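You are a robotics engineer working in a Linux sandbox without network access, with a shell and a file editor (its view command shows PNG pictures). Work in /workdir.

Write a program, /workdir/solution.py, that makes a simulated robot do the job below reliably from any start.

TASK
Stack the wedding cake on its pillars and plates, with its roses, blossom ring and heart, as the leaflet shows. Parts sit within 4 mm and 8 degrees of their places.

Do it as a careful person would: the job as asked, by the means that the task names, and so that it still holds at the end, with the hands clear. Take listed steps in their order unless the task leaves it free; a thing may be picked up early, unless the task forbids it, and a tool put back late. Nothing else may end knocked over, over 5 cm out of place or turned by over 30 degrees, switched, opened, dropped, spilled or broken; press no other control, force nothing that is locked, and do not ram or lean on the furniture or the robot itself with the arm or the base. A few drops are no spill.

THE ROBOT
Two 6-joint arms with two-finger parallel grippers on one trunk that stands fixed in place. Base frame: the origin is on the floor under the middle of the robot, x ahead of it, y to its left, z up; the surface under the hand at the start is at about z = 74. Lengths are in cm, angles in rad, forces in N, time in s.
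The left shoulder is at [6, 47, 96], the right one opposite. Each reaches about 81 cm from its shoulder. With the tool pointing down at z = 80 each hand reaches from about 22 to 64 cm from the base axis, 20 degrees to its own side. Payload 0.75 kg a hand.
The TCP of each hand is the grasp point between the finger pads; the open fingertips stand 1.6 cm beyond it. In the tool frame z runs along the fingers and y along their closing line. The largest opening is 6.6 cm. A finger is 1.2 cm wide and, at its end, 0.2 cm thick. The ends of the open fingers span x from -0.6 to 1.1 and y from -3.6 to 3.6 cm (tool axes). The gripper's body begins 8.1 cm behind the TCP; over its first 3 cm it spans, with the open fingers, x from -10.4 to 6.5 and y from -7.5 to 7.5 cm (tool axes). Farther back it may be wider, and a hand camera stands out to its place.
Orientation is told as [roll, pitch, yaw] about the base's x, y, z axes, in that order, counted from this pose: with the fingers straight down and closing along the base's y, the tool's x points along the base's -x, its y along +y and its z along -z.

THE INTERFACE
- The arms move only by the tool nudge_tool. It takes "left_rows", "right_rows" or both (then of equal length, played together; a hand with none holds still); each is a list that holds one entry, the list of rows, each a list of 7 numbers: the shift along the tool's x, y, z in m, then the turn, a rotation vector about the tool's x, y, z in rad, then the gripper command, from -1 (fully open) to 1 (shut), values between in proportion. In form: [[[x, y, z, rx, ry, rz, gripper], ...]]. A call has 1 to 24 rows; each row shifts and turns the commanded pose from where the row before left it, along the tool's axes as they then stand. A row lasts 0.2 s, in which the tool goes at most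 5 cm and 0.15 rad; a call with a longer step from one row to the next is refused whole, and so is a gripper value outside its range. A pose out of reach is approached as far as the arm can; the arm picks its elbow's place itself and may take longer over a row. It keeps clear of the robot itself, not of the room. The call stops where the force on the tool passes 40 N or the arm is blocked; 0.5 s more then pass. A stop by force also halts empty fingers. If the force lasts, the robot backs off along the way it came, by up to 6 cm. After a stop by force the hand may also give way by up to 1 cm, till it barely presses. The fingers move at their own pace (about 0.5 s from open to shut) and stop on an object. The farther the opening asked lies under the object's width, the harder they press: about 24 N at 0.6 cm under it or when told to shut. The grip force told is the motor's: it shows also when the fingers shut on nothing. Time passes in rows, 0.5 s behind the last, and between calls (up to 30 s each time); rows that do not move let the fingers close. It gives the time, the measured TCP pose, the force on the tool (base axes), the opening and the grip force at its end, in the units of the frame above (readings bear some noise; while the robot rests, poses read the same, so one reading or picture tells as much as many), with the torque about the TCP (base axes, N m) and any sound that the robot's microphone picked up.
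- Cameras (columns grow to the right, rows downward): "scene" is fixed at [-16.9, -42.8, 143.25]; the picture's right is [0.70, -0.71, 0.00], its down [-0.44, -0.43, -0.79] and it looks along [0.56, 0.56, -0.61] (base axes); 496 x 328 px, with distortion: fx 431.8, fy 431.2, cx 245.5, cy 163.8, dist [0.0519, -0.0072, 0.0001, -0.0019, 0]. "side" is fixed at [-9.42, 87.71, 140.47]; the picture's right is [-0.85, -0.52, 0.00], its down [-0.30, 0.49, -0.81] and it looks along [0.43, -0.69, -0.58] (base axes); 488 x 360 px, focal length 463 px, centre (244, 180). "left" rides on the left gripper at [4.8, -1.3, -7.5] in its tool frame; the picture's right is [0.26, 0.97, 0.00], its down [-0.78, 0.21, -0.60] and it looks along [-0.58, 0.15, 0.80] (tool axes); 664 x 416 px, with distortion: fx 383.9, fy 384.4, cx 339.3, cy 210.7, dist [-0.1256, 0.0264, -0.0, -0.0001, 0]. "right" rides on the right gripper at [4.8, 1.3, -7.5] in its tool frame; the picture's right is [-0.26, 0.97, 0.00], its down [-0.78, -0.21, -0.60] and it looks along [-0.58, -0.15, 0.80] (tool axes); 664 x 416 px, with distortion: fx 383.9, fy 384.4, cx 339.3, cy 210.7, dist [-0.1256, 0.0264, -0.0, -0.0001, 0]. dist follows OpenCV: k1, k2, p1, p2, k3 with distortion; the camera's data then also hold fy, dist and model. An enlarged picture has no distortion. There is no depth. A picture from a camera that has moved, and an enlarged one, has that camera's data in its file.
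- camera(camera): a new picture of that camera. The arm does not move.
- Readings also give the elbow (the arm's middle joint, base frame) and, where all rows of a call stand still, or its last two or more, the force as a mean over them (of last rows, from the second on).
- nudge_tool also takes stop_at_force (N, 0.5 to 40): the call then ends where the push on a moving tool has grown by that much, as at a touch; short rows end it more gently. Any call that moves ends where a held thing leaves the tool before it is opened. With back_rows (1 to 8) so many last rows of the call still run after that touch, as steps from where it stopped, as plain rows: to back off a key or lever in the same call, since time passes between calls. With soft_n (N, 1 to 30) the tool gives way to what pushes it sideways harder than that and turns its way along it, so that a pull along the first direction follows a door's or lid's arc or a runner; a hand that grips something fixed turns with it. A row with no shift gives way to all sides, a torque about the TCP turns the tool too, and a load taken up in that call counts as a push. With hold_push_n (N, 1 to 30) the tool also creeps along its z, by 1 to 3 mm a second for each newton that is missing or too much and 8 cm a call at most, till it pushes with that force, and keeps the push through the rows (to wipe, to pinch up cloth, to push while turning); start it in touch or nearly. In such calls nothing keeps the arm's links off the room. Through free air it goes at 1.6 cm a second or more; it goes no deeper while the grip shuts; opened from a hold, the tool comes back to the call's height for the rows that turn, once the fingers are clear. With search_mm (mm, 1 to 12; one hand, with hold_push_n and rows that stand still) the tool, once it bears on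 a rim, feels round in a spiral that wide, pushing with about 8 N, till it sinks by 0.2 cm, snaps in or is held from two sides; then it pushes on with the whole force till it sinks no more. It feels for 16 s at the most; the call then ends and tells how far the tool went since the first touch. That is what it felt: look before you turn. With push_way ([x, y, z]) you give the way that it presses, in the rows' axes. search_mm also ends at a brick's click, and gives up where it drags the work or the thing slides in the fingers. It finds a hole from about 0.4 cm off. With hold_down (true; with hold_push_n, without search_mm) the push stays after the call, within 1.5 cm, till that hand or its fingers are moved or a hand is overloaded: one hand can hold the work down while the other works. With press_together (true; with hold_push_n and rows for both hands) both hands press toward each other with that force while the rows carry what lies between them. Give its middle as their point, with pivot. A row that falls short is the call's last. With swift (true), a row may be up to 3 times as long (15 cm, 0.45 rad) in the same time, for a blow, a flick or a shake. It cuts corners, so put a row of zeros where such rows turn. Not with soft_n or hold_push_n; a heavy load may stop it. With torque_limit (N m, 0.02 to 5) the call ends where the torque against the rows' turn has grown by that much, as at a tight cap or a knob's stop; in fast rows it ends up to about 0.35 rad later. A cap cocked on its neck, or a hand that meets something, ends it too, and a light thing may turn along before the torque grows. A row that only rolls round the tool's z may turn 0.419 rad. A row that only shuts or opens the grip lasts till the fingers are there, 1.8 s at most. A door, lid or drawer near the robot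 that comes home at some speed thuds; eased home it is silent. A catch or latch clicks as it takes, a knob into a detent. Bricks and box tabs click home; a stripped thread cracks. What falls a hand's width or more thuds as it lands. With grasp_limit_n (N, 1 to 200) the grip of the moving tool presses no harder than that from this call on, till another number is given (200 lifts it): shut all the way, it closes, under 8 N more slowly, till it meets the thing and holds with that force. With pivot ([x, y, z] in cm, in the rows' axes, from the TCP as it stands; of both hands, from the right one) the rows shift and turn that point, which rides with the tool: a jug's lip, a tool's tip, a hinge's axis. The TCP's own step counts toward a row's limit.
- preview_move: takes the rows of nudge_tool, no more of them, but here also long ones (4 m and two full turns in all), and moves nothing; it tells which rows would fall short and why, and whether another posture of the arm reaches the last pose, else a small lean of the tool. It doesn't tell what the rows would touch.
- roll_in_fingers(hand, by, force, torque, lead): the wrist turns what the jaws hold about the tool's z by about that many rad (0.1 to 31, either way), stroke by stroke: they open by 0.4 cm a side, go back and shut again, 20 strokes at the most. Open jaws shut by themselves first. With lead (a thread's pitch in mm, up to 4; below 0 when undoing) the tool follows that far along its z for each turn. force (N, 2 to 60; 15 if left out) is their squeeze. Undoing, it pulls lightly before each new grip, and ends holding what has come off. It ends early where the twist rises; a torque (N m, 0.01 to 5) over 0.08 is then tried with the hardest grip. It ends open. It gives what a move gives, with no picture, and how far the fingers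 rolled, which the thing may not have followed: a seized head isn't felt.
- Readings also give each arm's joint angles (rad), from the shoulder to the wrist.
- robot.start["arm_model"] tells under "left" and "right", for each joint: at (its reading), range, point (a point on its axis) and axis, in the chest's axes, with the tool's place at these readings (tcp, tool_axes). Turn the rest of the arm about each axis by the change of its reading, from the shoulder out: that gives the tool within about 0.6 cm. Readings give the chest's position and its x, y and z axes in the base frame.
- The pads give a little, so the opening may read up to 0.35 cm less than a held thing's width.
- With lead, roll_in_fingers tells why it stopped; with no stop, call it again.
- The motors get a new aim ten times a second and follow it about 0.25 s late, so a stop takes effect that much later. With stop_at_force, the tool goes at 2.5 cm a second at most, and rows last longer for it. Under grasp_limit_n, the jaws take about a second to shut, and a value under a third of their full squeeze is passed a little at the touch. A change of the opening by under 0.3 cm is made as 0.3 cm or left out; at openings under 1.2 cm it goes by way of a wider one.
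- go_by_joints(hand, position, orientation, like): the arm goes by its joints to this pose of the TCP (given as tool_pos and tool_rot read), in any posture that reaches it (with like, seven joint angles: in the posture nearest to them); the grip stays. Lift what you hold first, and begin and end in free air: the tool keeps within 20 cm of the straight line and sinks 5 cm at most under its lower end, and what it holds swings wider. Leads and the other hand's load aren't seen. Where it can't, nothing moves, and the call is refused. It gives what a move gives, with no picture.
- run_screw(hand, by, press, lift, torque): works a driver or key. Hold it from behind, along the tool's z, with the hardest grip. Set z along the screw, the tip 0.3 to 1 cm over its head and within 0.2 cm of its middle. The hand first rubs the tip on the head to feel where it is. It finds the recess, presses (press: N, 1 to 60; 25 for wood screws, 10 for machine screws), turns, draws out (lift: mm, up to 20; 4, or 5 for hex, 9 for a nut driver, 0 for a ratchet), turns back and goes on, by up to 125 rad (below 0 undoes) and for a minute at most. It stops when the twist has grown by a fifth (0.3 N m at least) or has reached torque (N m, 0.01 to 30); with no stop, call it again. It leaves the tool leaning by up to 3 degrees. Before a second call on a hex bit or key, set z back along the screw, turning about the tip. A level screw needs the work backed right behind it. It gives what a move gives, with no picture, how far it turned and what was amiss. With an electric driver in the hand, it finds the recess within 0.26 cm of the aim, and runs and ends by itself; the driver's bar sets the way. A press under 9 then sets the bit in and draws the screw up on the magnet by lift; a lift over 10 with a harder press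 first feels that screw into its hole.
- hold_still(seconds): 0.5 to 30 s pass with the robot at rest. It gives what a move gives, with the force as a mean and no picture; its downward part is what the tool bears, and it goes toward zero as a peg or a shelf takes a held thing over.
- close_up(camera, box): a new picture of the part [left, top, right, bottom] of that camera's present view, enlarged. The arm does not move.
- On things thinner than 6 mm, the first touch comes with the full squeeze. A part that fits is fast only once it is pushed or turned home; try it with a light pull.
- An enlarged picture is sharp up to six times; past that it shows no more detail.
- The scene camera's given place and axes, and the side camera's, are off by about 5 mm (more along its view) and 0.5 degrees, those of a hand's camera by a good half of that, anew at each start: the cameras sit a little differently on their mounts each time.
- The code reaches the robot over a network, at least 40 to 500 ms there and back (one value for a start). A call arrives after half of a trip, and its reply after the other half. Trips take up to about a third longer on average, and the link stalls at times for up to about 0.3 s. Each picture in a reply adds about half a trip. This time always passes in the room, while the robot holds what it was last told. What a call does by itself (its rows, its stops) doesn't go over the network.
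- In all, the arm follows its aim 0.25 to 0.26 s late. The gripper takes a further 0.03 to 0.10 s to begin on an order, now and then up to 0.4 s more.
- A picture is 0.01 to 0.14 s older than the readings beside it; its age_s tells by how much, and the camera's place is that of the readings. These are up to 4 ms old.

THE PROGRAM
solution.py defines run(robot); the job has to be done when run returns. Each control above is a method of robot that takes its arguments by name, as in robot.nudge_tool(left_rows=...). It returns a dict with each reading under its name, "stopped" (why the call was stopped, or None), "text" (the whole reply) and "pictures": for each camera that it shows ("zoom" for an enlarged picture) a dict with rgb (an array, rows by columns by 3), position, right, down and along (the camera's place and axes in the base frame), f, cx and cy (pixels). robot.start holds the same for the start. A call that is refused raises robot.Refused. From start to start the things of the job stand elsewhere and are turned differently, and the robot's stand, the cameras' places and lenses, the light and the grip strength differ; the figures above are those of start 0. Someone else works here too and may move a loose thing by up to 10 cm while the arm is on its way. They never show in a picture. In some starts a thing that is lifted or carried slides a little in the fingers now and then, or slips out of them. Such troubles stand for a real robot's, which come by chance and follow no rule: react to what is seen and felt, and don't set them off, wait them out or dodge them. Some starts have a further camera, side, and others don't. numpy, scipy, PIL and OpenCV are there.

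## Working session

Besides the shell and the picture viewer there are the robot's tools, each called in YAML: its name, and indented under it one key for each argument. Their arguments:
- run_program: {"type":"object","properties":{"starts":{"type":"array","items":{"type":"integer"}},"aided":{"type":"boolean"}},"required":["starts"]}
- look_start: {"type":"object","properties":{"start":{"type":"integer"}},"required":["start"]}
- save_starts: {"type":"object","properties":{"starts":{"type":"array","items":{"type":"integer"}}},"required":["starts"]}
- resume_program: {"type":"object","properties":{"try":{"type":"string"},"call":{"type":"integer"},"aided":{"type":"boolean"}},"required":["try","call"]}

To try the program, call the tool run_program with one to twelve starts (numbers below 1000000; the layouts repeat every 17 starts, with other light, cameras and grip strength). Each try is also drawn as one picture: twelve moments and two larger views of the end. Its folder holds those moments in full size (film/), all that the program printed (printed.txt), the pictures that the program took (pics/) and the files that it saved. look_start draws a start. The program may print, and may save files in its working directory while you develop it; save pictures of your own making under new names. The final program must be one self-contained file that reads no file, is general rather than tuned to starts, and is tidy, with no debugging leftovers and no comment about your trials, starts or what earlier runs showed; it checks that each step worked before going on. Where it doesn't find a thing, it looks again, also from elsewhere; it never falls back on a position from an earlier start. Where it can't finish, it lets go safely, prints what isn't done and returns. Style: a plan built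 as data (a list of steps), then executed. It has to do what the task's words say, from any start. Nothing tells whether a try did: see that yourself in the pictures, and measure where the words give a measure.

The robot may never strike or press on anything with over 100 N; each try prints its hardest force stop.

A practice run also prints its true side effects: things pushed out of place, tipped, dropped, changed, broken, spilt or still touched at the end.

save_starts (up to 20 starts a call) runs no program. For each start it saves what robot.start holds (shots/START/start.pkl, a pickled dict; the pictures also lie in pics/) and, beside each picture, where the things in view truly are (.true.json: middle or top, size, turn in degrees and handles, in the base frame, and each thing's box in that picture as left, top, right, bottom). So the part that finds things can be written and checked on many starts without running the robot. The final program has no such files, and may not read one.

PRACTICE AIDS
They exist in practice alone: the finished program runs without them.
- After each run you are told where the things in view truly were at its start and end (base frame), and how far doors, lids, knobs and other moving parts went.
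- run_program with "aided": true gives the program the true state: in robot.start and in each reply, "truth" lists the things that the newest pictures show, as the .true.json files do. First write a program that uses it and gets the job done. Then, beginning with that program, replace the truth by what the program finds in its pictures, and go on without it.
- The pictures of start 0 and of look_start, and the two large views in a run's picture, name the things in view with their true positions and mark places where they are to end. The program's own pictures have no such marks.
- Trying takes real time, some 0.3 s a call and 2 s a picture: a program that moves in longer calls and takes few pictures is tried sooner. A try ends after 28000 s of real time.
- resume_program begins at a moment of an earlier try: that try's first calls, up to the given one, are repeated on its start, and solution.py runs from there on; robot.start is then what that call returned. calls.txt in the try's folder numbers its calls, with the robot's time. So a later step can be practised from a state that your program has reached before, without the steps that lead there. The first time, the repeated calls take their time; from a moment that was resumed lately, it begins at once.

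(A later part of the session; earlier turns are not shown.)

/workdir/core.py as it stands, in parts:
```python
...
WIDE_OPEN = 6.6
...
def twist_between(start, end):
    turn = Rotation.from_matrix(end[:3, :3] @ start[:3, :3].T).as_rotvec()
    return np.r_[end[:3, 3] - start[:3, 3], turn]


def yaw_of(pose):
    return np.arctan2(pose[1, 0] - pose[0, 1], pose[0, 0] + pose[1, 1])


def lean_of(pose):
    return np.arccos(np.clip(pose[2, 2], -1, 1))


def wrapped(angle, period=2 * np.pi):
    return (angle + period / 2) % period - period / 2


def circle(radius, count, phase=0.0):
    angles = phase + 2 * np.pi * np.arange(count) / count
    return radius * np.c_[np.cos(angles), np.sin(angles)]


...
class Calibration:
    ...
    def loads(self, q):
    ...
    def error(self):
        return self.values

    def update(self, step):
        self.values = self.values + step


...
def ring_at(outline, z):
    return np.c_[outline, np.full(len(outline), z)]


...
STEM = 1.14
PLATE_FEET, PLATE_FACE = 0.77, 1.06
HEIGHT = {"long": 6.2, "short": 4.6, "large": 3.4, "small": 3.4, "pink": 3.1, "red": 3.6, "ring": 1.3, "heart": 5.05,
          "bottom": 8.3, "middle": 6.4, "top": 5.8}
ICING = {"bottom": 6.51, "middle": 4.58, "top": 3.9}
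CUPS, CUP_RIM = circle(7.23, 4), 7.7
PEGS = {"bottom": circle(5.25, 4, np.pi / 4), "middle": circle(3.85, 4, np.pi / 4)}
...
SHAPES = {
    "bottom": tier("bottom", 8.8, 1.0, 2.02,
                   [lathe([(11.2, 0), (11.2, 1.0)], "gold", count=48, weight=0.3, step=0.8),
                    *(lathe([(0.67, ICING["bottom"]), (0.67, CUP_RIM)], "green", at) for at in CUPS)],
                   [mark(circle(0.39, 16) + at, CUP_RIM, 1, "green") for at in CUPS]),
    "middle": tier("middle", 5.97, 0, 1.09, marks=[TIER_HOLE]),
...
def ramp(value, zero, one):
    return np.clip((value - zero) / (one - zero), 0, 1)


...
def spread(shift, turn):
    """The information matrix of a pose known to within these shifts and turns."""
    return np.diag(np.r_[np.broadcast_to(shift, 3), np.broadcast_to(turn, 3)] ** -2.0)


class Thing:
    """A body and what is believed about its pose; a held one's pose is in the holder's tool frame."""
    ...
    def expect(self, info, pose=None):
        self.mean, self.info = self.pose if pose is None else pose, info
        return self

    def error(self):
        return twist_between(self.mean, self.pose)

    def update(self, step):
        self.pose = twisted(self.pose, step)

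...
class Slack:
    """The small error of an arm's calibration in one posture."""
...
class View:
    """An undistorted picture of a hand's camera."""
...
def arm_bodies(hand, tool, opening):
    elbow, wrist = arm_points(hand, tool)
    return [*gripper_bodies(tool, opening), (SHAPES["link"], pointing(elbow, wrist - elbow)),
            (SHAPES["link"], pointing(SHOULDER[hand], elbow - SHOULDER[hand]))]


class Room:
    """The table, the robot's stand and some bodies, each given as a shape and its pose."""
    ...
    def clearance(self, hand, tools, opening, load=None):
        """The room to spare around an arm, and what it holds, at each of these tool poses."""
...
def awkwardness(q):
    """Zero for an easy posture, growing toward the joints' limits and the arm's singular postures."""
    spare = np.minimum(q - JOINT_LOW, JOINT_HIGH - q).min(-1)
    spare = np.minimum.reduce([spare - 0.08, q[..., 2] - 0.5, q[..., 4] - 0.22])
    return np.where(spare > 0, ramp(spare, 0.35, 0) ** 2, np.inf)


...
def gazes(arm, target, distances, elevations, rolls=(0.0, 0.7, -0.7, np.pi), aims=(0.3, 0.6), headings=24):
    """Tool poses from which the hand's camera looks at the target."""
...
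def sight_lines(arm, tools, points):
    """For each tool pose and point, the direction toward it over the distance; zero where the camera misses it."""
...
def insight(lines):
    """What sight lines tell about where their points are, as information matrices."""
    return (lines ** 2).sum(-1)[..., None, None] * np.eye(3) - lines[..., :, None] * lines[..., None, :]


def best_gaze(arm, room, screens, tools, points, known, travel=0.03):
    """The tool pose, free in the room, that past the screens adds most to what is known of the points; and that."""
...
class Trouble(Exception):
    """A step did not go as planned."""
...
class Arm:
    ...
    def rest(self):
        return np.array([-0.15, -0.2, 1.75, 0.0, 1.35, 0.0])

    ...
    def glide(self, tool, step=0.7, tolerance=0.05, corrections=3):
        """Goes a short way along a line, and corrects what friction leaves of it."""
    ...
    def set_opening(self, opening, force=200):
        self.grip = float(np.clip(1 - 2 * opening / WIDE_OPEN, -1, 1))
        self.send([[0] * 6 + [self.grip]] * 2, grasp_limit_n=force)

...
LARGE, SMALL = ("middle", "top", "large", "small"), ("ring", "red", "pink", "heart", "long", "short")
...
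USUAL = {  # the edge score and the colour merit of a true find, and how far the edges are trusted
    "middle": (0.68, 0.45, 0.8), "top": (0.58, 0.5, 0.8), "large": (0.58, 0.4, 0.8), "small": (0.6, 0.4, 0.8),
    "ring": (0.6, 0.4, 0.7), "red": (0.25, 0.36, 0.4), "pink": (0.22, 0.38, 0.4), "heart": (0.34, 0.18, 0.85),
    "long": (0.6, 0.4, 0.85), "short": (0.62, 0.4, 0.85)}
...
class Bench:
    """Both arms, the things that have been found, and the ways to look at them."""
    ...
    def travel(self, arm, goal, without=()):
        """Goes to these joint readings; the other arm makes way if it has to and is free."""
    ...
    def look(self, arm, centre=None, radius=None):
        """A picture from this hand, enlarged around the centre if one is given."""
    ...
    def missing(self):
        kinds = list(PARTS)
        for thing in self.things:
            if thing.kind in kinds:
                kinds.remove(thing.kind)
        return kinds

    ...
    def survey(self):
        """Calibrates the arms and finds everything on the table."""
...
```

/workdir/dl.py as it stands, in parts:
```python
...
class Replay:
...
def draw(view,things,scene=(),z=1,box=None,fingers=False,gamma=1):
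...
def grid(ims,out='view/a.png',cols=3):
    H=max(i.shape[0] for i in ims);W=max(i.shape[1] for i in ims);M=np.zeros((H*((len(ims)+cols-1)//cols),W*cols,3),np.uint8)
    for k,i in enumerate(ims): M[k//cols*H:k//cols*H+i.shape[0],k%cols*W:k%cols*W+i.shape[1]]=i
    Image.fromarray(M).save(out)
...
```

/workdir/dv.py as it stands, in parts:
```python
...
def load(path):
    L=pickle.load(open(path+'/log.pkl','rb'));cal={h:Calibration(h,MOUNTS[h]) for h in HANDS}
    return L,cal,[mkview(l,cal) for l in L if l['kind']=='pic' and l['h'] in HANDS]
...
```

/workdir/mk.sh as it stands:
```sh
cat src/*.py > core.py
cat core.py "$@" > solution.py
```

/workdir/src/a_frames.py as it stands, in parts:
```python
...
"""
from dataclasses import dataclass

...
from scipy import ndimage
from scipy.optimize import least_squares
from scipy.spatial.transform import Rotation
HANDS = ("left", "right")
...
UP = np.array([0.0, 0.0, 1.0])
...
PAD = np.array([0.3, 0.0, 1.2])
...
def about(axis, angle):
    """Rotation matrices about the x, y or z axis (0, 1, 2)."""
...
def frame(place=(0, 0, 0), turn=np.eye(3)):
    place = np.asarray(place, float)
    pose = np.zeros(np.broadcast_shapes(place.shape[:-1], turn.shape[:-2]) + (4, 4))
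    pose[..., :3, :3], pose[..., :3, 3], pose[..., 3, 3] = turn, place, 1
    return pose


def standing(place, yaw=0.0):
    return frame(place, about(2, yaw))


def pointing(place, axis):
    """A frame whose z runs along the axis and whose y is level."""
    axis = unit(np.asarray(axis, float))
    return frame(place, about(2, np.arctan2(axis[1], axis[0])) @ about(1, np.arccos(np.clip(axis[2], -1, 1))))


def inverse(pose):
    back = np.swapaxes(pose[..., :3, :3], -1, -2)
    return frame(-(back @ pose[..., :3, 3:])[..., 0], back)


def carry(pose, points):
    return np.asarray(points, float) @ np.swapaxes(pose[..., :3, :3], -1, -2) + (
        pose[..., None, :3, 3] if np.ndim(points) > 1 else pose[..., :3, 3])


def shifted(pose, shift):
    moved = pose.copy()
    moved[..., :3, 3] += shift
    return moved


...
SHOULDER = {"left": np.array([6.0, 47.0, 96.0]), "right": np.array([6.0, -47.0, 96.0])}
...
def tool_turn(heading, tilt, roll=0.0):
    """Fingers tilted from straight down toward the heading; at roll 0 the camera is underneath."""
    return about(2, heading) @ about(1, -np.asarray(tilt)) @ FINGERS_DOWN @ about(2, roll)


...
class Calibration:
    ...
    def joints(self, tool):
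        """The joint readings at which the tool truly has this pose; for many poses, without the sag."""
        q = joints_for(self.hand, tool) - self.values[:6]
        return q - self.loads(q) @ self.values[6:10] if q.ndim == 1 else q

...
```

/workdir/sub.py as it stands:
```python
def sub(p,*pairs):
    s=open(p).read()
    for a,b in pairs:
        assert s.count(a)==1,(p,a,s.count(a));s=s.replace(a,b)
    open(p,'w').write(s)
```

```bash
cd /workdir; cat > src/i_grasp.py <<'EOF'


# ---------------------------------------------------------------- the plan, and the choice of arm and grasp

@dataclass
class Step:
    """Parts of one kind go to these spots of their support, at this height, and sink in by this depth."""
    name: str
    kind: str
    support: str
    spots: np.ndarray
    height: float
    depth: float


MIDDLE = np.zeros((1, 2))
PLAN = [
    Step("the pink roses", "pink", "bottom", CUPS, CUP_RIM - STEM, STEM),
    Step("the lower red rose", "red", "bottom", MIDDLE, HEIGHT["bottom"] - STEM, STEM),
    Step("the long pillars", "long", "bottom", PEGS["bottom"], ICING["bottom"], 0.94),
    Step("the large plate", "large", "bottom", MIDDLE, ICING["bottom"] + HEIGHT["long"] - PLATE_FEET, PLATE_FEET),
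    Step("the middle tier", "middle", "large", MIDDLE, PLATE_FACE, HEIGHT["large"] - PLATE_FACE),
    Step("the upper red rose", "red", "middle", MIDDLE, HEIGHT["middle"] - STEM, STEM),
    Step("the short pillars", "short", "middle", PEGS["middle"], ICING["middle"], 0.94),
    Step("the small plate", "small", "middle", MIDDLE, ICING["middle"] + HEIGHT["short"] - PLATE_FEET, PLATE_FEET),
    Step("the top tier", "top", "small", MIDDLE, PLATE_FACE, HEIGHT["small"] - PLATE_FACE),
    Step("the blossom ring", "ring", "top", MIDDLE, ICING["top"], HEIGHT["top"] - ICING["top"]),
    Step("the heart", "heart", "top", MIDDLE, HEIGHT["top"] - STEM, STEM),
]

AROUND = 24
SYMMETRY = {"large": 4, "small": 4, "middle": 4, "top": 4, "heart": 2}
HOLDS = {  # the pads' height on the part, its width there, the first and every how many directions serve, a cost
    "pink": [(2.3, 2.65, 0, 1, 0)], "red": [(2.6, 3.1, 0, 1, 0)],
    "long": [(5.0, 1.8, 0, 1, 0), (3.8, 1.8, 0, 1, 0.3)], "short": [(3.4, 1.8, 0, 1, 0), (2.6, 1.8, 0, 1, 0.3)],
    "large": [(2.2, 1.42, 0, 6, 0)], "small": [(2.2, 1.42, 0, 6, 0)],
    "middle": [(HEIGHT["middle"] - 0.85, 1.58, 0, 1, 0)], "top": [(HEIGHT["top"] - 0.85, 1.58, 0, 1, 0)],
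    "ring": [(0.72, 3.76, 0, 1, 0)], "heart": [(3.3, 0.58, 0, 12, 0), (3.9, 4.2, 6, 12, 0.6)]}
TILTS = np.radians([0, 15, 30, 42, 54, 66, 78])
STAND_OFF, HOVER = 4.0, 1.5
END_OVER_END = about(0, np.pi)


@dataclass
class Handling:
    """Which arm takes a part, at which tool pose in the part's frame, and to which spot."""
    arm: Arm
    part: Thing
    grasp: np.ndarray
    width: float
    gap: float
    spot: int


def grasps(kind):
    """Tool poses in a part's frame and their costs, by hold, tilt, roll and direction."""
    hold, tilt, roll, direction = np.meshgrid(range(len(HOLDS[kind])), TILTS, (0, np.pi), range(AROUND), indexing="ij")
    height, _, first, every, cost = np.moveaxis(np.array(HOLDS[kind])[hold], -1, 0)
    turn = tool_turn(direction * 2 * np.pi / AROUND, tilt, roll)
    cost = cost + 0.7 * (tilt - 0.55) ** 2 + 0.2 * roll
    serves = (direction % every == first) & ((tilt > 0) | (roll == 0))
    return frame(height[..., None] * UP - turn @ PAD, turn), np.where(serves, cost, np.inf)


def working_costs(arm, room, tools, opening, rise, costs):
    """Adds what it costs an arm to come to these tool poses along its fingers and to rise from them."""
    stages = [tools, tools @ frame([0, 0, -STAND_OFF]), shifted(tools, rise * UP), tools @ frame([0, 0, -1.5])]
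    costs = costs + np.mean([awkwardness(arm.calibration.joints(stage)) for stage in stages], 0)
    for stage in stages:
        free = np.isfinite(costs)
        if free.any():
            spare = room.clearance(arm.hand, stage[free], opening)
            costs[free] += np.where(spare > 0.04, 1.5 * ramp(spare, 0.7, 0) ** 2, np.inf)
    return costs


def hold_costs(arm, room, kind, pose, gap, rise):
    """What each grasp costs at a part's pose, with the jaws this much wider than the part."""
    tools, costs = grasps(kind)
    return np.array([working_costs(arm, room, pose @ tools[k], hold[1] + gap, rise, costs[k] / 2)
                     for k, hold in enumerate(HOLDS[kind])])


def best_turn(kind, costs):
    """For each grasp, the least of the costs over the turns that look the same on the cake."""
    order = SYMMETRY.get(kind, AROUND)
    return np.tile(costs.reshape(*costs.shape[:-1], order, -1).min(-2), order)


def same_poses(part):
    """The poses in which a part's model fills the same room, with a round part's y level."""
    if part.kind in SYMMETRY:
        poses = [part.pose]
    else:
        poses = [pointing(part.place, part.pose[:3, 2])]
    if part.kind in ("long", "short"):
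        poses.append(pointing(carry(part.pose, HEIGHT[part.kind] * UP), -part.pose[:3, 2]))
    elif part.kind == "heart":
        poses.append(part.pose @ standing((0, 0, 0), np.pi))
    return [pose for pose in poses if pose[2, 2] > -0.6] or poses


def choose_handling(bench, step, parts, seats):
    """Pairs parts with the seats (by spot) so that all is easiest, and gives the pair to do first, or None."""
    options = {}
    for arm in bench.arms.values():
        room, clear = bench.room(arm, alone=True), bench.room(arm, without=parts, alone=True)
        places = {spot: best_turn(step.kind, hold_costs(arm, clear, step.kind, seat, 0.9, step.depth + HOVER))
                  for spot, seat in seats.items()}
        spare_reach = 0.03 * np.linalg.norm(bench.cake.place - SHOULDER[arm.hand]) * (len(parts) > len(seats))
        for index, part in enumerate(parts):
            for pose, gap in itertools.product(same_poses(part), (1.6, 0.9)):
                picks = hold_costs(arm, room, step.kind, pose, gap, 3.0) + (1.6 - gap) - spare_reach
                for spot, place in places.items():
                    best = np.unravel_index((picks + place).argmin(), picks.shape)
                    if picks[best] + place[best] < options.get((index, spot), [np.inf])[0]:
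                        grasp = inverse(part.pose) @ pose @ grasps(step.kind)[0][best]
                        handling = Handling(arm, part, grasp, HOLDS[step.kind][best[0]][1], gap, spot)
                        options[index, spot] = picks[best] + place[best], picks[best] - place[best], handling, pose
    spots = list(seats)
    table = [[options.get((index, spot), [50])[0] for spot in spots] for index in range(len(parts))]
    pairs = [(index, spots[column]) for index, column in zip(*linear_sum_assignment(table))]
    feasible = [options[pair] for pair in pairs if pair in options]
    if not feasible:
        return None
    cost, _, handling, pose = min(feasible, key=lambda option: option[1])
    handling.grasp, handling.part.pose, handling.cost = inverse(pose) @ handling.part.pose @ handling.grasp, pose, cost
    return handling
EOF
sed -i 's/^from dataclasses import dataclass/import itertools\nfrom dataclasses import dataclass/; s/from scipy.optimize import least_squares/from scipy.optimize import least_squares, linear_sum_assignment/' src/a_frames.py; sh mk.sh
cat > t16.py <<'EOF'
from dl import *
for s in map(int,sys.argv[1:]):
    things,V,T=pickle.load(open(f'/tmp/p{s}.pkl','rb'));B=Bench(Replay(f'runs/013_start{s}'));B.things=things;B.cake=things[0];B.unknown=[];o=[];t0=time.time()
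    for h in HANDS: B.arms[h].calibration=V[0].postures[h].calibration
    sup={'bottom':B.cake}
    for st in PLAN:
        seats={k:sup[st.support].pose@frame([*p,st.height]) for k,p in enumerate(st.spots)}
        if st.kind=='heart': seats[0]=seats[0]@standing((0,0,0),np.pi/2)
        while seats:
            parts=[t for t in things if t.kind==st.kind and t.seat is None];H=choose_handling(B,st,parts,seats)
            if H is None: o.append(f'!!{st.kind}NONE{parts[0].place.round().tolist()}');p=parts[0];k=list(seats)[0]
            else:
                p,k=H.part,H.spot;g=H.grasp;o.append('%s%s%d%s%s:%.1f'%(st.kind[:3],H.arm.hand[0].upper(),round(np.degrees(np.arccos(-g[2,2]))),'^' if g[2,0]>0.01 else '','n' if H.gap<1 else '',H.cost))
            p.pose=seats.pop(k);p.seat=1;sup[st.kind]=p
    print(s,B.cake.place[:2].round(),'%.0fs'%(time.time()-t0),' '.join(o))
EOF
python3 t16.py 1 4 5 6 9 > /tmp/a.txt & python3 t16.py 10 12 13 15 16 > /tmp/b.txt; wait; cat /tmp/a.txt /tmp/b.txt
```

```text
1 [38. 15.] 30s pinL30:0.0 pinL30:0.0 pinR30:0.0 pinL30:0.0 redR42:-2.1 lonR30:0.0 lonL30:0.0 lonL30:0.0 lonL30:0.0 larR42:0.3 midL15:0.2 redL30:0.0 shoL30:0.0 shoL30:0.0 shoL30:0.0 shoR54:1.1 smaL15:0.1 topR54:0.4 rinL0:1.5 !!heartNONE[42.0, -3.0, 75.0]
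4 [33. 10.] 32s pinR42:0.0 pinL30:0.0 pinR30:0.0 pinL30:0.0 redR30:-2.0 lonL30:0.0 lonL30:0.0 lonR30:0.0 lonR78:0.7 larR30:0.2 midL15:0.2 redL30:0.0 shoL30:0.0 shoL30:0.0 shoR30:0.0 shoR30:0.0 smaL15:0.1 topR42:0.3 rinL0:1.3 heaL30:0.0
5 [33.  9.] 13s pinR30:0.0 pinL30:0.0 pinR30:0.0 pinL42:0.0 redR30:-2.0 lonR30:0.0 lonR30:0.0 lonL30:0.0 lonL30:0.0 larR30:0.1 midL15:0.2 redL30:0.0 shoR30:0.0 shoL30:0.0 shoL30:0.0 shoR66^:1.3 smaL15:0.1 topR42:0.3 rinL0:1.1 heaL30:0.0
6 [32. 10.] 14s pinL30:0.0 pinR30:0.0 pinR30:0.0 pinL30:0.0 redR30:-2.0 lonL30:0.0 lonL30:0.0 lonR30:0.0 lonR30:0.0 larR30:0.1 midL15:0.2 redL30:0.0 shoL30:0.0 shoL30:0.0 shoR30:0.0 shoR30:0.0 smaL15:0.1 topR42:0.3 rinL0:1.1 heaL30:0.0
9 [37. 15.] 15s pinL30:0.0 pinL30:0.0 pinL30:0.0 pinR30:0.0 redR42:-2.0 lonR30:0.0 lonL30:0.0 lonL30:0.0 lonL30:0.0 larR42:0.3 midL15:0.2 redL30:0.0 shoL30:0.0 shoR42:0.0 shoL30:0.0 shoL66:0.4 smaL15:0.1 topR54:0.4 rinL0:1.1 heaL30:0.1
10 [41.  5.] 29s pinL30:0.0 pinR30:0.0 pinL30:0.0 pinR66:0.4 redR30:-2.0 lonR30:0.0 lonL30:0.0 lonL30:0.0 lonR30:0.0 larR30:0.1 midL15:0.2 redL30:0.0 shoR30:0.0 shoL30:0.0 shoL30:0.0 shoR42:0.0 smaL15:0.1 topR42:0.3 rinL15:1.6 heaR42:0.1/workdir/t16.py:13: RuntimeWarning: invalid value encountered in arccos
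  p,k=H.part,H.spot;g=H.grasp;o.append('%s%s%d%s%s:%.1f'%(st.kind[:3],H.arm.hand[0].upper(),round(np.degrees(np.arccos(-g[2,2]))),'^' if g[2,0]>0.01 else '','n' if H.gap<1 else '',H.cost))
Traceback (most recent call last):
  File "/workdir/t16.py", line 13, in <module>
    p,k=H.part,H.spot;g=H.grasp;o.append('%s%s%d%s%s:%.1f'%(st.kind[:3],H.arm.hand[0].upper(),round(np.degrees(np.arccos(-g[2,2]))),'^' if g[2,0]>0.01 else '','n' if H.gap<1 else '',H.cost))
                                                                                              ~~~~~^^^^^^^^^^^^^^^^^^^^^^^^^^^^^^^^
ValueError: cannot convert float NaN to integer
```

```bash
cd /workdir; python3 - <<'EOF'
from sub import sub
sub('src/i_grasp.py',('''def best_turn(kind, costs):
    """For each grasp, the least of the costs over the turns that look the same on the cake."""
    order = SYMMETRY.get(kind, AROUND)
''','''def best_turn(order, costs):
    """For each grasp, the least of the costs over so many equal turns of the part."""
'''),('def choose_handling(bench, step, parts, seats):','def choose_handling(bench, step, parts, seats, order):'),('best_turn(step.kind, hold','best_turn(order, hold'),
('''    spot: int


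def grasps''','''    spot: int
    order: int


def grasps'''),('''                        grasp = inverse(part.pose) @ pose @ grasps(step.kind)[0][best]
                        handling = Handling(arm, part, grasp, HOLDS[step.kind][best[0]][1], gap, spot)''','''                        width = HOLDS[step.kind][best[0]][1]
                        handling = Handling(arm, part, grasps(step.kind)[0][best], width, gap, spot, order)'''),
('''    handling.grasp, handling.part.pose, handling.cost = inverse(pose) @ handling.part.pose @ handling.grasp, pose, cost
''','''    handling.part.pose, handling.cost = pose, cost
'''))
sub('t16.py',('choose_handling(B,st,parts,seats)','choose_handling(B,st,parts,seats,SYMMETRY.get(st.kind,24)) or choose_handling(B,st,parts,seats,24)'),('np.arccos(-g[2,2])','np.arccos(min(1,-g[2,2]))'))
EOF
cat > src/j_job.py <<'EOF'


# ---------------------------------------------------------------- the job

FIRM_GRIP, GENTLE_GRIP = 200, 15
PLAIN_EDGES = ("bottom", "middle", "top", "large", "small", "long", "short")


class Lost(Trouble):
    """A part is not where it was believed to be."""

    def __init__(self, part, place):
        super().__init__(f"a part ({part.kind}) is not where it should be")
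        self.part, self.place = part, place


def nearest_turn(seat, pose, order):
    """The seat, turned about its axis toward the pose in steps that look the same (any turn, for a round part)."""
    yaw = yaw_of(inverse(seat) @ pose)
    return seat @ standing((0, 0, 0), yaw if order == AROUND else yaw - wrapped(yaw, 2 * np.pi / order))


class Job(Bench):
    """Carries out the steps of the plan."""

    def stacked(self):
        return [self.cake] + [thing for thing in self.things if thing.seat]

    def support(self, step):
        return next(thing for thing in self.stacked() if thing.kind == step.support)

    def seat(self, step, spot):
        """A part's pose when it is in place: a plate's lies over the pillars as they stand."""
        support = self.support(step)
        seat = support.pose @ frame([*step.spots[spot], step.height])
        if step.kind in ("large", "small"):
            tops = [carry(thing.pose, HEIGHT[thing.kind] * UP) for thing in self.things
                    if thing.seat and thing.kind in ("long", "short") and thing.seat[0].support == step.support]
            seat[:2, 3] = np.mean(tops, 0)[:2]
        if step.kind == "heart":
            seat = standing(seat[:3, 3], np.pi / 2 + wrapped(yaw_of(self.cake.pose), np.pi / 2))
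        return seat

    def measure(self, views, parts=(), slide=0.0):
        """Fits these parts, and what is stacked near the top of the cake, to the views."""
        stacked = [thing for thing in self.stacked() if thing.kind in PLAIN_EDGES and thing not in parts]
        for thing in stacked:
            thing.expect(spread([0.08, 0.08, 0.03], [0.008, 0.008, 0.015]))
        loose = [thing for thing in stacked if thing is not self.cake]
        fit(views, [*stacked, *parts], self.things, [*loose, *parts], slide=slide)

    def vantages(self, arm, step, seat, hover):
        """Two tool poses from which the other hand sees a part over its seat, and the way between them."""
        watcher = arm.other
        entry = carry(seat, (step.depth + 0.25) * UP)
        if step.kind in ("large", "small"):
            points = carry(seat, ring_at(PEGS[step.support], step.depth + 0.25))
        else:
            points = entry + ring_at(circle(0.3, 3), 0.0)
        target = entry - (1.0 if step.depth > 2 else 0.0) * UP
        bodies = [(thing.shape, thing.pose) for thing in self.things if not thing.holder and thing.seat is None]
        bodies += [(thing.shape, thing.pose) for thing in self.things if thing.seat]
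        bodies += [*arm_bodies(arm.hand, hover, 2.5), (SHAPES[step.kind], shifted(seat, (step.depth + 0.7) * UP))]
        screens = Room(bodies)
        room = Room(bodies + [body for shift in ([0, 0, 2.5], [0, 0, -step.depth - 0.5], -STAND_OFF * hover[:3, 2])
                              for body in arm_bodies(arm.hand, shifted(hover, shift), 4.5)])
        far = 3 if step.kind in LARGE else 0
        tools = gazes(watcher, target, (14 + far, 18 + far, 24 + far), (6, 15, 27, 42), aims=(0.25, 0.5))
        known = np.tile(np.eye(3) / 80 ** 2, (len(points), 1, 1)) + 0.3 * insight(sight_lines(arm, hover[None], points))[0]
        found = []
        for _ in range(2):
            tool, learnt = best_gaze(watcher, room, screens, tools, points, known, travel=0.01)
            if tool is None:
                raise Trouble(f"the {watcher.hand} hand has nowhere to watch from")
            found.insert(0, tool)
            known, tools = known + learnt, tools[np.linalg.norm(tools[:, :3, 3] - tool[:3, 3], axis=1) > 3]
        return found

    def placing(self, arm, step, seat, in_hand, opening, order):
        """The easiest of the turns in which a part that lies so in the hand can go to its seat."""
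        poses = seat @ standing((0, 0, 0), np.arange(order) * 2 * np.pi / order)
        tools = poses @ inverse(in_hand)
        room = self.room(arm, without=[arm.held], alone=True)
        costs = working_costs(arm, room, tools, opening, step.depth + HOVER, np.zeros(order))
        if not np.isfinite(costs).any():
            raise Trouble(f"the {arm.hand} arm cannot bring the part to its place")
        effort = 0.1 * abs(np.nan_to_num(arm.calibration.joints(tools)) - arm.q).max(1)
        return poses[(costs + effort).argmin()]

    def watch(self, watcher, step, seat):
        return self.look(watcher, carry(seat, step.depth * UP), 3.0 + SHAPES[step.kind].radius)

    def pick(self, handling):
        """Looks at the part from close by, takes it and lifts it. Returns False if it had to be planned anew."""
        arm, part = handling.arm, handling.part
        back = frame([0, 0, -STAND_OFF])
        arm.set_opening(min(handling.width + max(handling.gap, 1.6), WIDE_OPEN))
        self.travel(arm, arm.calibration.joints(part.pose @ handling.grasp @ back))
        believed, view = part.pose, self.look(arm)
        level = lean_of(part.pose) < 0.03
        arm.slack.info = Slack().info
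        part.expect(spread([0.5, 0.5, 0.05], [0.01, 0.01, 0.05]) if level else spread([0.4, 0.4, 0.1], 0.04))
        fit([view], [part], self.things, [part], slide=0.8)
        if part.score < 0.4 * USUAL[part.kind][0]:
            raise Lost(part, believed[:3, 3])
        if handling.gap < 1.6:
            arm.set_opening(handling.width + handling.gap)
        tool = part.pose @ handling.grasp
        arm.glide(tool @ frame([0, 0, -2.0]), tolerance=0.12, corrections=1)
        arm.glide(tool, tolerance=0.08, corrections=2)
        arm.set_opening(0, FIRM_GRIP if part.kind in LARGE else GENTLE_GRIP)
        if abs(arm.opening - handling.width) > 0.55:
            arm.set_opening(handling.width + handling.gap)
            arm.glide(tool @ back, corrections=0)
            raise Lost(part, believed[:3, 3])
        in_hand = inverse(arm.tool()) @ part.pose
        in_hand[1, 3] = inverse(handling.grasp)[1, 3]
        part.pose, part.holder, part.seat, arm.held = in_hand, arm.hand, None, part
        part.expect(spread([0.3, 0.12, 0.3], [0.04, 0.12, 0.05]))
        arm.glide(shifted(arm.tool(), 3.0 * UP), step=0.5, corrections=0)

    def align(self, handling, step, height, views):
        """Holds the part upright at this height over its seat, as both cameras see it. Returns what is left over."""
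        arm, part = handling.arm, handling.part
        for _ in range(4):
            seat = nearest_turn(self.seat(step, handling.spot), arm.tool() @ part.pose, handling.order)
            arm.glide(shifted(seat, height * UP) @ inverse(part.pose), step=0.4, corrections=3 if height > step.depth else 1)
            views[:] = views[-3:] + [self.look(arm), self.watch(arm.other, step, seat)]
            part.expect(spread(0.1, 0.04))
            self.measure(views, [part])
            pose = arm.tool() @ part.pose
            seat = nearest_turn(self.seat(step, handling.spot), pose, handling.order)
            miss = twist_between(pose, shifted(seat, height * UP))
            if np.linalg.norm(miss[:2]) < 0.09 and abs(miss[2]) < 0.15 and np.linalg.norm(miss[3:]) < 0.035:
                break
        return miss

    def place(self, handling, step, vantages):
        """Carries the held part over its seat, measures it there, lowers it in and lets go."""
        arm, part, watcher = handling.arm, handling.part, handling.arm.other
        seat = self.placing(arm, step, self.seat(step, handling.spot), part.pose, handling.width + 0.9, handling.order)
        self.travel(arm, arm.calibration.joints(shifted(seat, (step.depth + HOVER) * UP) @ inverse(part.pose)))
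        views = []
        for tool in vantages:
            if np.linalg.norm(twist_between(watcher.tool(), tool)) > 1.5:
                self.travel(watcher, watcher.calibration.joints(tool))
            views.append(self.watch(watcher, step, shifted(seat, 0.7 * UP)))
        views.append(self.look(arm))
        self.measure(views, [part], slide=0.8)
        self.align(handling, step, step.depth + 0.4, views)
        if step.depth > 1.5:
            self.align(handling, step, step.depth - 0.7, views)
        self.align(handling, step, 0.1, views)
        part.pose, part.holder, arm.held = arm.tool() @ part.pose, None, None
        arm.set_opening(handling.width + 0.9)
        arm.glide(arm.tool() @ frame([0, 0, -STAND_OFF]), corrections=0)
        self.check(step, handling.spot, part, [self.look(arm), self.watch(watcher, step, seat)])

    def check(self, step, spot, part, views):
        """Marks a part as stacked if the views show it in its seat."""
        order = SYMMETRY.get(part.kind, AROUND)
        part.expect(spread(0.15, 0.05))
        self.measure(views, [part], slide=0.3)
        miss = twist_between(part.pose, nearest_turn(self.seat(step, spot), part.pose, order))
        if part.score < 0.4 * USUAL[part.kind][0]:
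            raise Lost(part, part.place)
        if np.linalg.norm(miss[:3]) < 0.36 and np.linalg.norm(miss[3:]) < 0.125:
            part.seat = step, spot

    def advance(self, step, spots):
        """Brings one more part of this step to one of the free spots."""
        parts = [thing for thing in self.things if thing.kind == step.kind and not thing.seat]
        seats = {spot: self.seat(step, spot) for spot in spots}
        handling = choose_handling(self, step, parts, seats, SYMMETRY.get(step.kind, AROUND))
        if handling is None and step.kind == "heart":
            handling = choose_handling(self, step, parts, seats, AROUND)
        if handling is None:
            raise Trouble(f"no hand can bring a part of {step.name} to its place")
        arm, watcher, in_hand = handling.arm, handling.arm.other, inverse(handling.grasp)
        seat = self.placing(arm, step, seats[handling.spot], in_hand, handling.width + 0.9, handling.order)
        if watcher.opening < WIDE_OPEN - 0.5:
            self.travel(watcher, watcher.rest())
            watcher.set_opening(WIDE_OPEN)
        vantages = self.vantages(arm, step, seat, shifted(seat, (step.depth + 0.5) * UP) @ handling.grasp)
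        self.pick(handling)
        self.place(handling, step, vantages)

    def perform(self, step):
        for _ in range(len(step.spots) + 1):
            spots = [spot for spot in range(len(step.spots)) if all(t.seat != (step, spot) for t in self.things)]
            if not spots:
                return
            self.advance(step, spots)
        raise Trouble(f"{step.name} would not go into place")
EOF
sed -i 's/^@dataclass\nclass Step/X/' src/i_grasp.py; python3 - <<'EOF'
from sub import sub
sub('/workdir/src/i_grasp.py',('@dataclass\nclass Step','@dataclass(eq=False)\nclass Step'))
EOF
cat > dev_job.py <<'EOF'


# ---- dev
import pickle,time,resource,traceback,copy,gzip
LOG=[];FITS=[];np.set_printoptions(precision=2,suppress=True,linewidth=200);NOTE=open('notes.txt','w')
def note(*a): print(len(LOG),*a,file=NOTE,flush=True)
def slim(r):
    r={a:b for a,b in r.items() if a!='text'}
    if r.get('pictures'): r['pictures']={c:{a:(b if a!='rgb' else b.shape) for a,b in p.items()} for c,p in r['pictures'].items()}
    return r
class Rec:
    def __init__(s,robot): s._r=robot;s.start=robot.start;s.Refused=robot.Refused;LOG.append(('start',{},slim(robot.start)))
    def __getattr__(s,n):
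        def f(**k):
            r=getattr(s._r,n)(**k);LOG.append((n,k,slim(r)))
            if r.get('stopped') or r.get('sound'): note('STOP',r.get('stopped'),r.get('sound'),r['text'][:200])
            return r
        return f
Thing.__getstate__=lambda s:{k:(v if k!='seat' or v is None else (v[0].name,v[1])) for k,v in s.__dict__.items() if k!='shape'}
View.__getstate__=lambda s:{k:v for k,v in s.__dict__.items() if k!='image'}
_vi=View.__init__
def vi(s,*a): _vi(s,*a);s.call=len(LOG)-1
View.__init__=vi
_fit=fit;WORK=[0]
def fit(views,things,scene=(),loose=(),**k):
    if WORK[0] and not k.get('steady'): FITS.append((len(LOG),pickle.dumps((views,things,scene,loose,k))))
    _fit(views,things,scene,loose,**k)
    if WORK[0] and not k.get('steady'): note('   fit#%d'%(len(FITS)-1),len(views),' '.join('%s %.2f/%d'%(t.kind[:3],t.score,t.seen) for t in things if t.seen>3 and(t is things[-1] or t.kind not in('long','short'))),'moved',things[-1].error()*[10,10,10,57,57,57],'slack',views[-1].postures[views[-1].hand].slack.twist*[10,10,10,57,57,57])
def wrap(cls,name,before=None,after=None):
    g=getattr(cls,name)
    def f(s,*a,**k):
        if before: before(s,*a,**k)
        n=len(LOG);r=g(s,*a,**k)
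        if after: after(s,r,len(LOG)-n,*a,**k)
        return r
    setattr(cls,name,f)
wrap(Arm,'glide',after=lambda s,r,n,tool,**k:note('     glide',n,twist_between(s.tool(),tool)*[10,10,10,57,57,57]))
wrap(Arm,'set_opening',after=lambda s,r,n,o,*a:o==0 and note('  shut',round(s.opening,2)))
wrap(Job,'pick',before=lambda s,h:note('PICK',h.part.kind,h.arm.hand,h.part.place,'lean %.0f'%np.degrees(lean_of(h.part.pose)),'tilt %.0f'%np.degrees(np.arccos(min(1,-h.grasp[2,2]))),'up'*bool(h.grasp[2,0]>0.01),'spot',h.spot,'gap',h.gap,'cost %.1f'%h.cost))
wrap(Job,'align',after=lambda s,r,n,h,st,ht,v:note('  align %.2f'%ht,r*[10,10,10,57,57,57]))
wrap(Job,'check',after=lambda s,r,n,st,sp,p,v:note('  CHECK',bool(p.seat),twist_between(nearest_turn(s.seat(st,sp),p.pose,SYMMETRY.get(p.kind,24)),p.pose)*[10,10,10,57,57,57]))
def dump(J):
    pickle.dump((LOG,FITS),gzip.open('log.pkl.gz','wb',1))
def run(robot):
    t=time.time();J=Job(Rec(robot))
    try:
        J.survey();WORK[0]=1;note('SURVEY missing',J.missing());pickle.dump((J.things,{h:(a.calibration,a.balance) for h,a in J.arms.items()}),open('survey.pkl','wb'))
        for st in PLAN[:NSTEPS]: J.perform(st);dump(J)
    except Exception as e: print(traceback.format_exc()[-700:]);note('EXC',traceback.format_exc())
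    finally:
        dump(J);print('stacked',len(J.stacked())-1,round(time.time()-t),'s cpu',round(time.process_time()),'MB',resource.getrusage(0).ru_maxrss//1000,'pics',[n for n,_,_ in LOG].count('close_up'),'calls',len(LOG),'t',[r['t'] for _,_,r in LOG if 't' in r][-1])
NSTEPS=11
EOF
sh mk.sh dev_job.py; python3 t16.py 1 12 > /tmp/a.txt & python3 t16.py 13 15 16 > /tmp/b.txt; wait; cat /tmp/a.txt /tmp/b.txt; ls runs/013_start1 runs/013_start1/pics | head -20; head -8 runs/013_start1/calls.txt
```

```text
1 [38. 15.] 26s pinL30:0.0 pinL30:0.0 pinR30:0.0 pinL30:0.0 redR42:-2.1 lonR30:0.0 lonL30:0.0 lonL30:0.0 lonL30:0.0 larR42:0.3 midL15:0.2 redL30:0.0 shoL30:0.0 shoL30:0.0 shoL30:0.0 shoR54:1.1 smaL15:0.1 topR54:0.4 rinL0:1.5 !!heartNONE[42.0, -3.0, 75.0]
12 [33. 20.] 34s pinL30:0.0 pinL30:0.0 pinL30:0.0 pinL30:0.0 redR54:-1.9 lonL30:0.0 lonL30:0.0 lonL30:0.0 lonL30:0.0 larL30:0.1 midL15:0.2 redL30:0.0 shoL30:0.0 shoL30:0.0 shoL30:0.0 shoL78:0.7 smaL15:0.1 topL42:0.5 rinL0:1.3 heaL15:0.1
13 [38.  5.] 28s pinL30:0.0 pinR30:0.0 pinR30:0.0 pinL30:0.0 redR30:-2.0 lonR30:0.0 lonL30:0.0 lonL30:0.0 lonR66:0.5 larR30:0.1 midL15:0.2 redL30:0.0 shoL30:0.0 shoR30:0.0 shoL30:0.0 shoR30:0.0 smaL15:0.1 topR30:0.2 rinL15:1.4 heaR42:0.0
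15 [35.  5.] 32s pinR30:0.0 pinL30:0.0 pinR30:0.0 pinL30:0.0 redR42:-1.9 lonL30:0.0 lonR30:0.0 lonL30:0.0 lonR30:0.0 larR15:0.1 midL15:0.2 redL30:0.0 shoR30:0.0 shoL30:0.0 shoR30:0.0 shoL66:0.3 smaL15:0.1 topR30:0.2 rinL0:1.3 heaL30:0.2
16 [39.  9.] 13s pinL30:0.0 pinR30:0.0 pinL30:0.0 pinR54:0.4 redR30:-2.1 lonL30:0.0 lonL30:0.0 lonR30:0.0 lonR30:0.0 larR30:0.1 midL15:0.2 redL30:0.0 shoL30:0.0 shoL30:0.0 shoR30:0.0 shoR42:0.0 smaL15:0.1 topR42:0.3 rinL0:1.2 heaL30:0.0
runs/013_start1:
calls.txt
film
film.png
log.pkl
pics
printed.txt
solution.py

runs/013_start1/pics:
000_left.json
000_left.png
000_right.json
000_right.png
000_scene.json
000_scene.png
000_side.json
000_side.png
002_zoom.json
002_zoom.png
1 2.6 s nudge_tool
2 2.9 s close_up
3 6.9 s nudge_tool
4 7.2 s close_up
5 12.2 s nudge_tool
6 12.6 s close_up
7 18.7 s nudge_tool
8 21.6 s nudge_tool
```

run_program:
  starts: [0,6]

```text
start 0: the program ran to its end; ended at 148 s after 62 calls; force stops 0; side effects: none; picture: runs/014_start0/film.png
truly, at the start (base frame, cm): bottom cake tier middle [37.1, 14.5, 78.1], turned -87.0 degrees; pink sugar rose middle [35.8, 31.8, 76.4], turned -88.0 degrees; pink sugar rose middle [35.6, -1.3, 76.4], turned -90.0 degrees; pink sugar rose middle [35.6, 37.0, 76.4], turned -88.0 degrees; pink sugar rose middle [35.6, -6.5, 76.4], turned -90.0 degrees; red sugar rose middle [30.2, 31.5, 76.6], turned -88.0 degrees; long pillar middle [46.0, 32.1, 77.9], turned -88.0 degrees; long pillar middle [48.4, -0.2, 77.9], turned 175.0 degrees; long pillar middle [46.3, 40.7, 77.9], turned 49.0 degrees; long pillar middle [47.2, -8.6, 77.9], turned 80.0 degrees; large separator plate middle [33.2, -17.1, 76.5], turned -90.0 degrees; middle cake tier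 middle [47.0, 53.5, 78.0], turned -52.0 degrees; red sugar rose middle [30.0, -1.3, 76.6], turned -90.0 degrees; short pillar middle [41.0, 32.0, 77.1], turned -88.0 degrees; short pillar middle [40.8, -1.3, 77.1], turned -90.0 degrees; short pillar middle [40.8, 37.1, 77.1], turned -88.0 degrees
truly, at the end (base frame, cm): bottom cake tier middle [37.1, 14.5, 78.1], turned -87.0 degrees; pink sugar rose middle [35.8, 31.8, 76.4], turned -88.0 degrees; pink sugar rose middle [35.6, -1.3, 76.4], turned -90.0 degrees; pink sugar rose middle [35.6, 37.0, 76.4], turned -88.0 degrees; pink sugar rose middle [35.6, -6.5, 76.4], turned -90.0 degrees; red sugar rose middle [30.2, 31.5, 76.6], turned -88.0 degrees; long pillar middle [46.0, 32.1, 77.9], turned -88.0 degrees; long pillar middle [48.4, -0.2, 77.9], turned 175.0 degrees; long pillar middle [46.3, 40.7, 77.9], turned 49.0 degrees; long pillar middle [47.2, -8.6, 77.9], turned 80.0 degrees; large separator plate middle [33.2, -17.1, 76.5], turned -90.0 degrees; middle cake tier middle [47.0, 53.5, 78.0], turned -52.0 degrees; red sugar rose middle [30.0, -1.3, 76.6], turned -90.0 degrees; short pillar middle [41.0, 32.0, 77.1], turned -88.0 degrees; short pillar middle [40.8, -1.3, 77.1], turned -90.0 degrees; short pillar middle [40.8, 37.1, 77.1], turned -88.0 degrees
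Traceback (most recent call last):
  File "solution.py", line 1904, in run
    J.survey();WORK[0]=1;note('SURVEY missing',J.missing());pickle.dump((J.things,{h:(a.calibration,a.balance) for h,a in J.arms.items()}),open('survey.pkl','wb'))
                                                            ~~~~~~~~~~~^^^^^^^^^^^^^^^^^^^^^^^^^^^^^^^^^^^^^^^^^^^^^^^^^^^^^^^^^^^^^^^^^^^^^^^^^^^^^^^^^^^^^^^^^^^^
_pickle.PicklingError: Can't pickle <class '<run_path>.Thing'>: import of module '<run_path>' failed

stacked 0 93 s cpu 28 MB 197 pics 25 calls 63 t 147.2

start 6: the program ran to its end; ended at 159 s after 66 calls; force stops 0; side effects: none; picture: runs/014_start6/film.png
truly, at the start (base frame, cm): bottom cake tier middle [31.3, 10.5, 78.1], turned -90.0 degrees; pink sugar rose middle [30.6, 26.3, 76.4], turned -90.0 degrees; pink sugar rose middle [30.6, -6.3, 76.4], turned -90.0 degrees; pink sugar rose middle [28.9, 33.1, 76.4], turned 176.0 degrees; pink sugar rose middle [30.6, -11.5, 76.4], turned -90.0 degrees; red sugar rose middle [25.0, 26.3, 76.6], turned -90.0 degrees; long pillar middle [40.8, 26.3, 77.9], turned -90.0 degrees; long pillar middle [40.8, -6.3, 77.9], turned -90.0 degrees; long pillar middle [45.3, 26.8, 77.9], turned 35.0 degrees; long pillar middle [40.8, -11.5, 77.9], turned -90.0 degrees; large separator plate middle [28.2, -22.1, 76.5], turned -90.0 degrees; middle cake tier middle [44.5, 44.6, 78.0], turned -44.0 degrees; red sugar rose middle [25.0, -6.3, 76.6], turned -90.0 degrees; short pillar middle [37.4, 33.1, 77.1], turned 123.0 degrees; short pillar middle [35.8, -6.3, 77.1], turned -90.0 degrees; short pillar middle [33.6, 32.7, 77.1], turned 139.0 degrees
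truly, at the end (base frame, cm): bottom cake tier middle [31.3, 10.5, 78.1], turned -90.0 degrees; pink sugar rose middle [30.6, 26.3, 76.4], turned -90.0 degrees; pink sugar rose middle [30.6, -6.3, 76.4], turned -90.0 degrees; pink sugar rose middle [28.9, 33.1, 76.4], turned 176.0 degrees; pink sugar rose middle [30.6, -11.5, 76.4], turned -90.0 degrees; red sugar rose middle [25.0, 26.3, 76.6], turned -90.0 degrees; long pillar middle [40.8, 26.3, 77.9], turned -90.0 degrees; long pillar middle [40.8, -6.3, 77.9], turned -90.0 degrees; long pillar middle [45.3, 26.8, 77.9], turned 35.0 degrees; long pillar middle [40.8, -11.5, 77.9], turned -90.0 degrees; large separator plate middle [28.2, -22.1, 76.5], turned -90.0 degrees; middle cake tier middle [44.5, 44.6, 78.0], turned -44.0 degrees; red sugar rose middle [25.0, -6.3, 76.6], turned -90.0 degrees; short pillar middle [37.4, 33.1, 77.1], turned 123.0 degrees; short pillar middle [35.8, -6.3, 77.1], turned -90.0 degrees; short pillar middle [33.6, 32.7, 77.1], turned 139.0 degrees
Traceback (most recent call last):
  File "solution.py", line 1904, in run
    J.survey();WORK[0]=1;note('SURVEY missing',J.missing());pickle.dump((J.things,{h:(a.calibration,a.balance) for h,a in J.arms.items()}),open('survey.pkl','wb'))
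                                                            ~~~~~~~~~~~^^^^^^^^^^^^^^^^^^^^^^^^^^^^^^^^^^^^^^^^^^^^^^^^^^^^^^^^^^^^^^^^^^^^^^^^^^^^^^^^^^^^^^^^^^^^
_pickle.PicklingError: Can't pickle <class '<run_path>.Thing'>: import of module '<run_path>' failed

stacked 0 97 s cpu 27 MB 197 pics 27 calls 67 t 159.0
```

```bash
cd /workdir; python3 - <<'EOF'
from sub import sub
sub('dev_job.py',("Thing.__getstate__=","""import sys,types
_m=sys.modules['core']=types.ModuleType('core')
for _c in(Thing,View,Slack,Posture,Calibration): _c.__module__='core';setattr(_m,_c.__name__,_c)
Thing.__getstate__="""))
EOF
sh mk.sh dev_job.py; cat >> dl.py <<'EOF'
import gzip,json
def _ts(s,d): s.__dict__.update(d);s.shape=SHAPES[s.kind]
Thing.__setstate__=_ts
def load(path): return pickle.load(gzip.open(path+'/log.pkl.gz'))
def getfit(path,k,L=None):
    LOG,FITS=L or load(path);views,things,scene,loose,kw=pickle.loads(FITS[k][1])
    for v in views:
        rgb=np.array(Image.open(f'{path}/pics/{v.call:03d}_zoom.png').convert('RGB'))
        v.image=cv2.convertScaleAbs(cv2.GaussianBlur(rgb.astype(np.float32),(0,0),0.8)*np.float32(v.balance/np.min(v.balance)))
    return views,things,scene,loose,kw
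def showfit(path,ks,z=0.6,cols=4,pre=False,last=None,gamma=0.75):
    L=load(path);ims=[]
    for k in ks:
        views,things,scene,loose,kw=getfit(path,k,L)
        if not pre: fit(views,things,scene,loose,**kw)
        ims+=[draw(v,things,scene,z=z,gamma=gamma) for v in (views[-last:] if last else views)]
    grid(ims,cols=cols)
EOF
```

```text
(no output)
```

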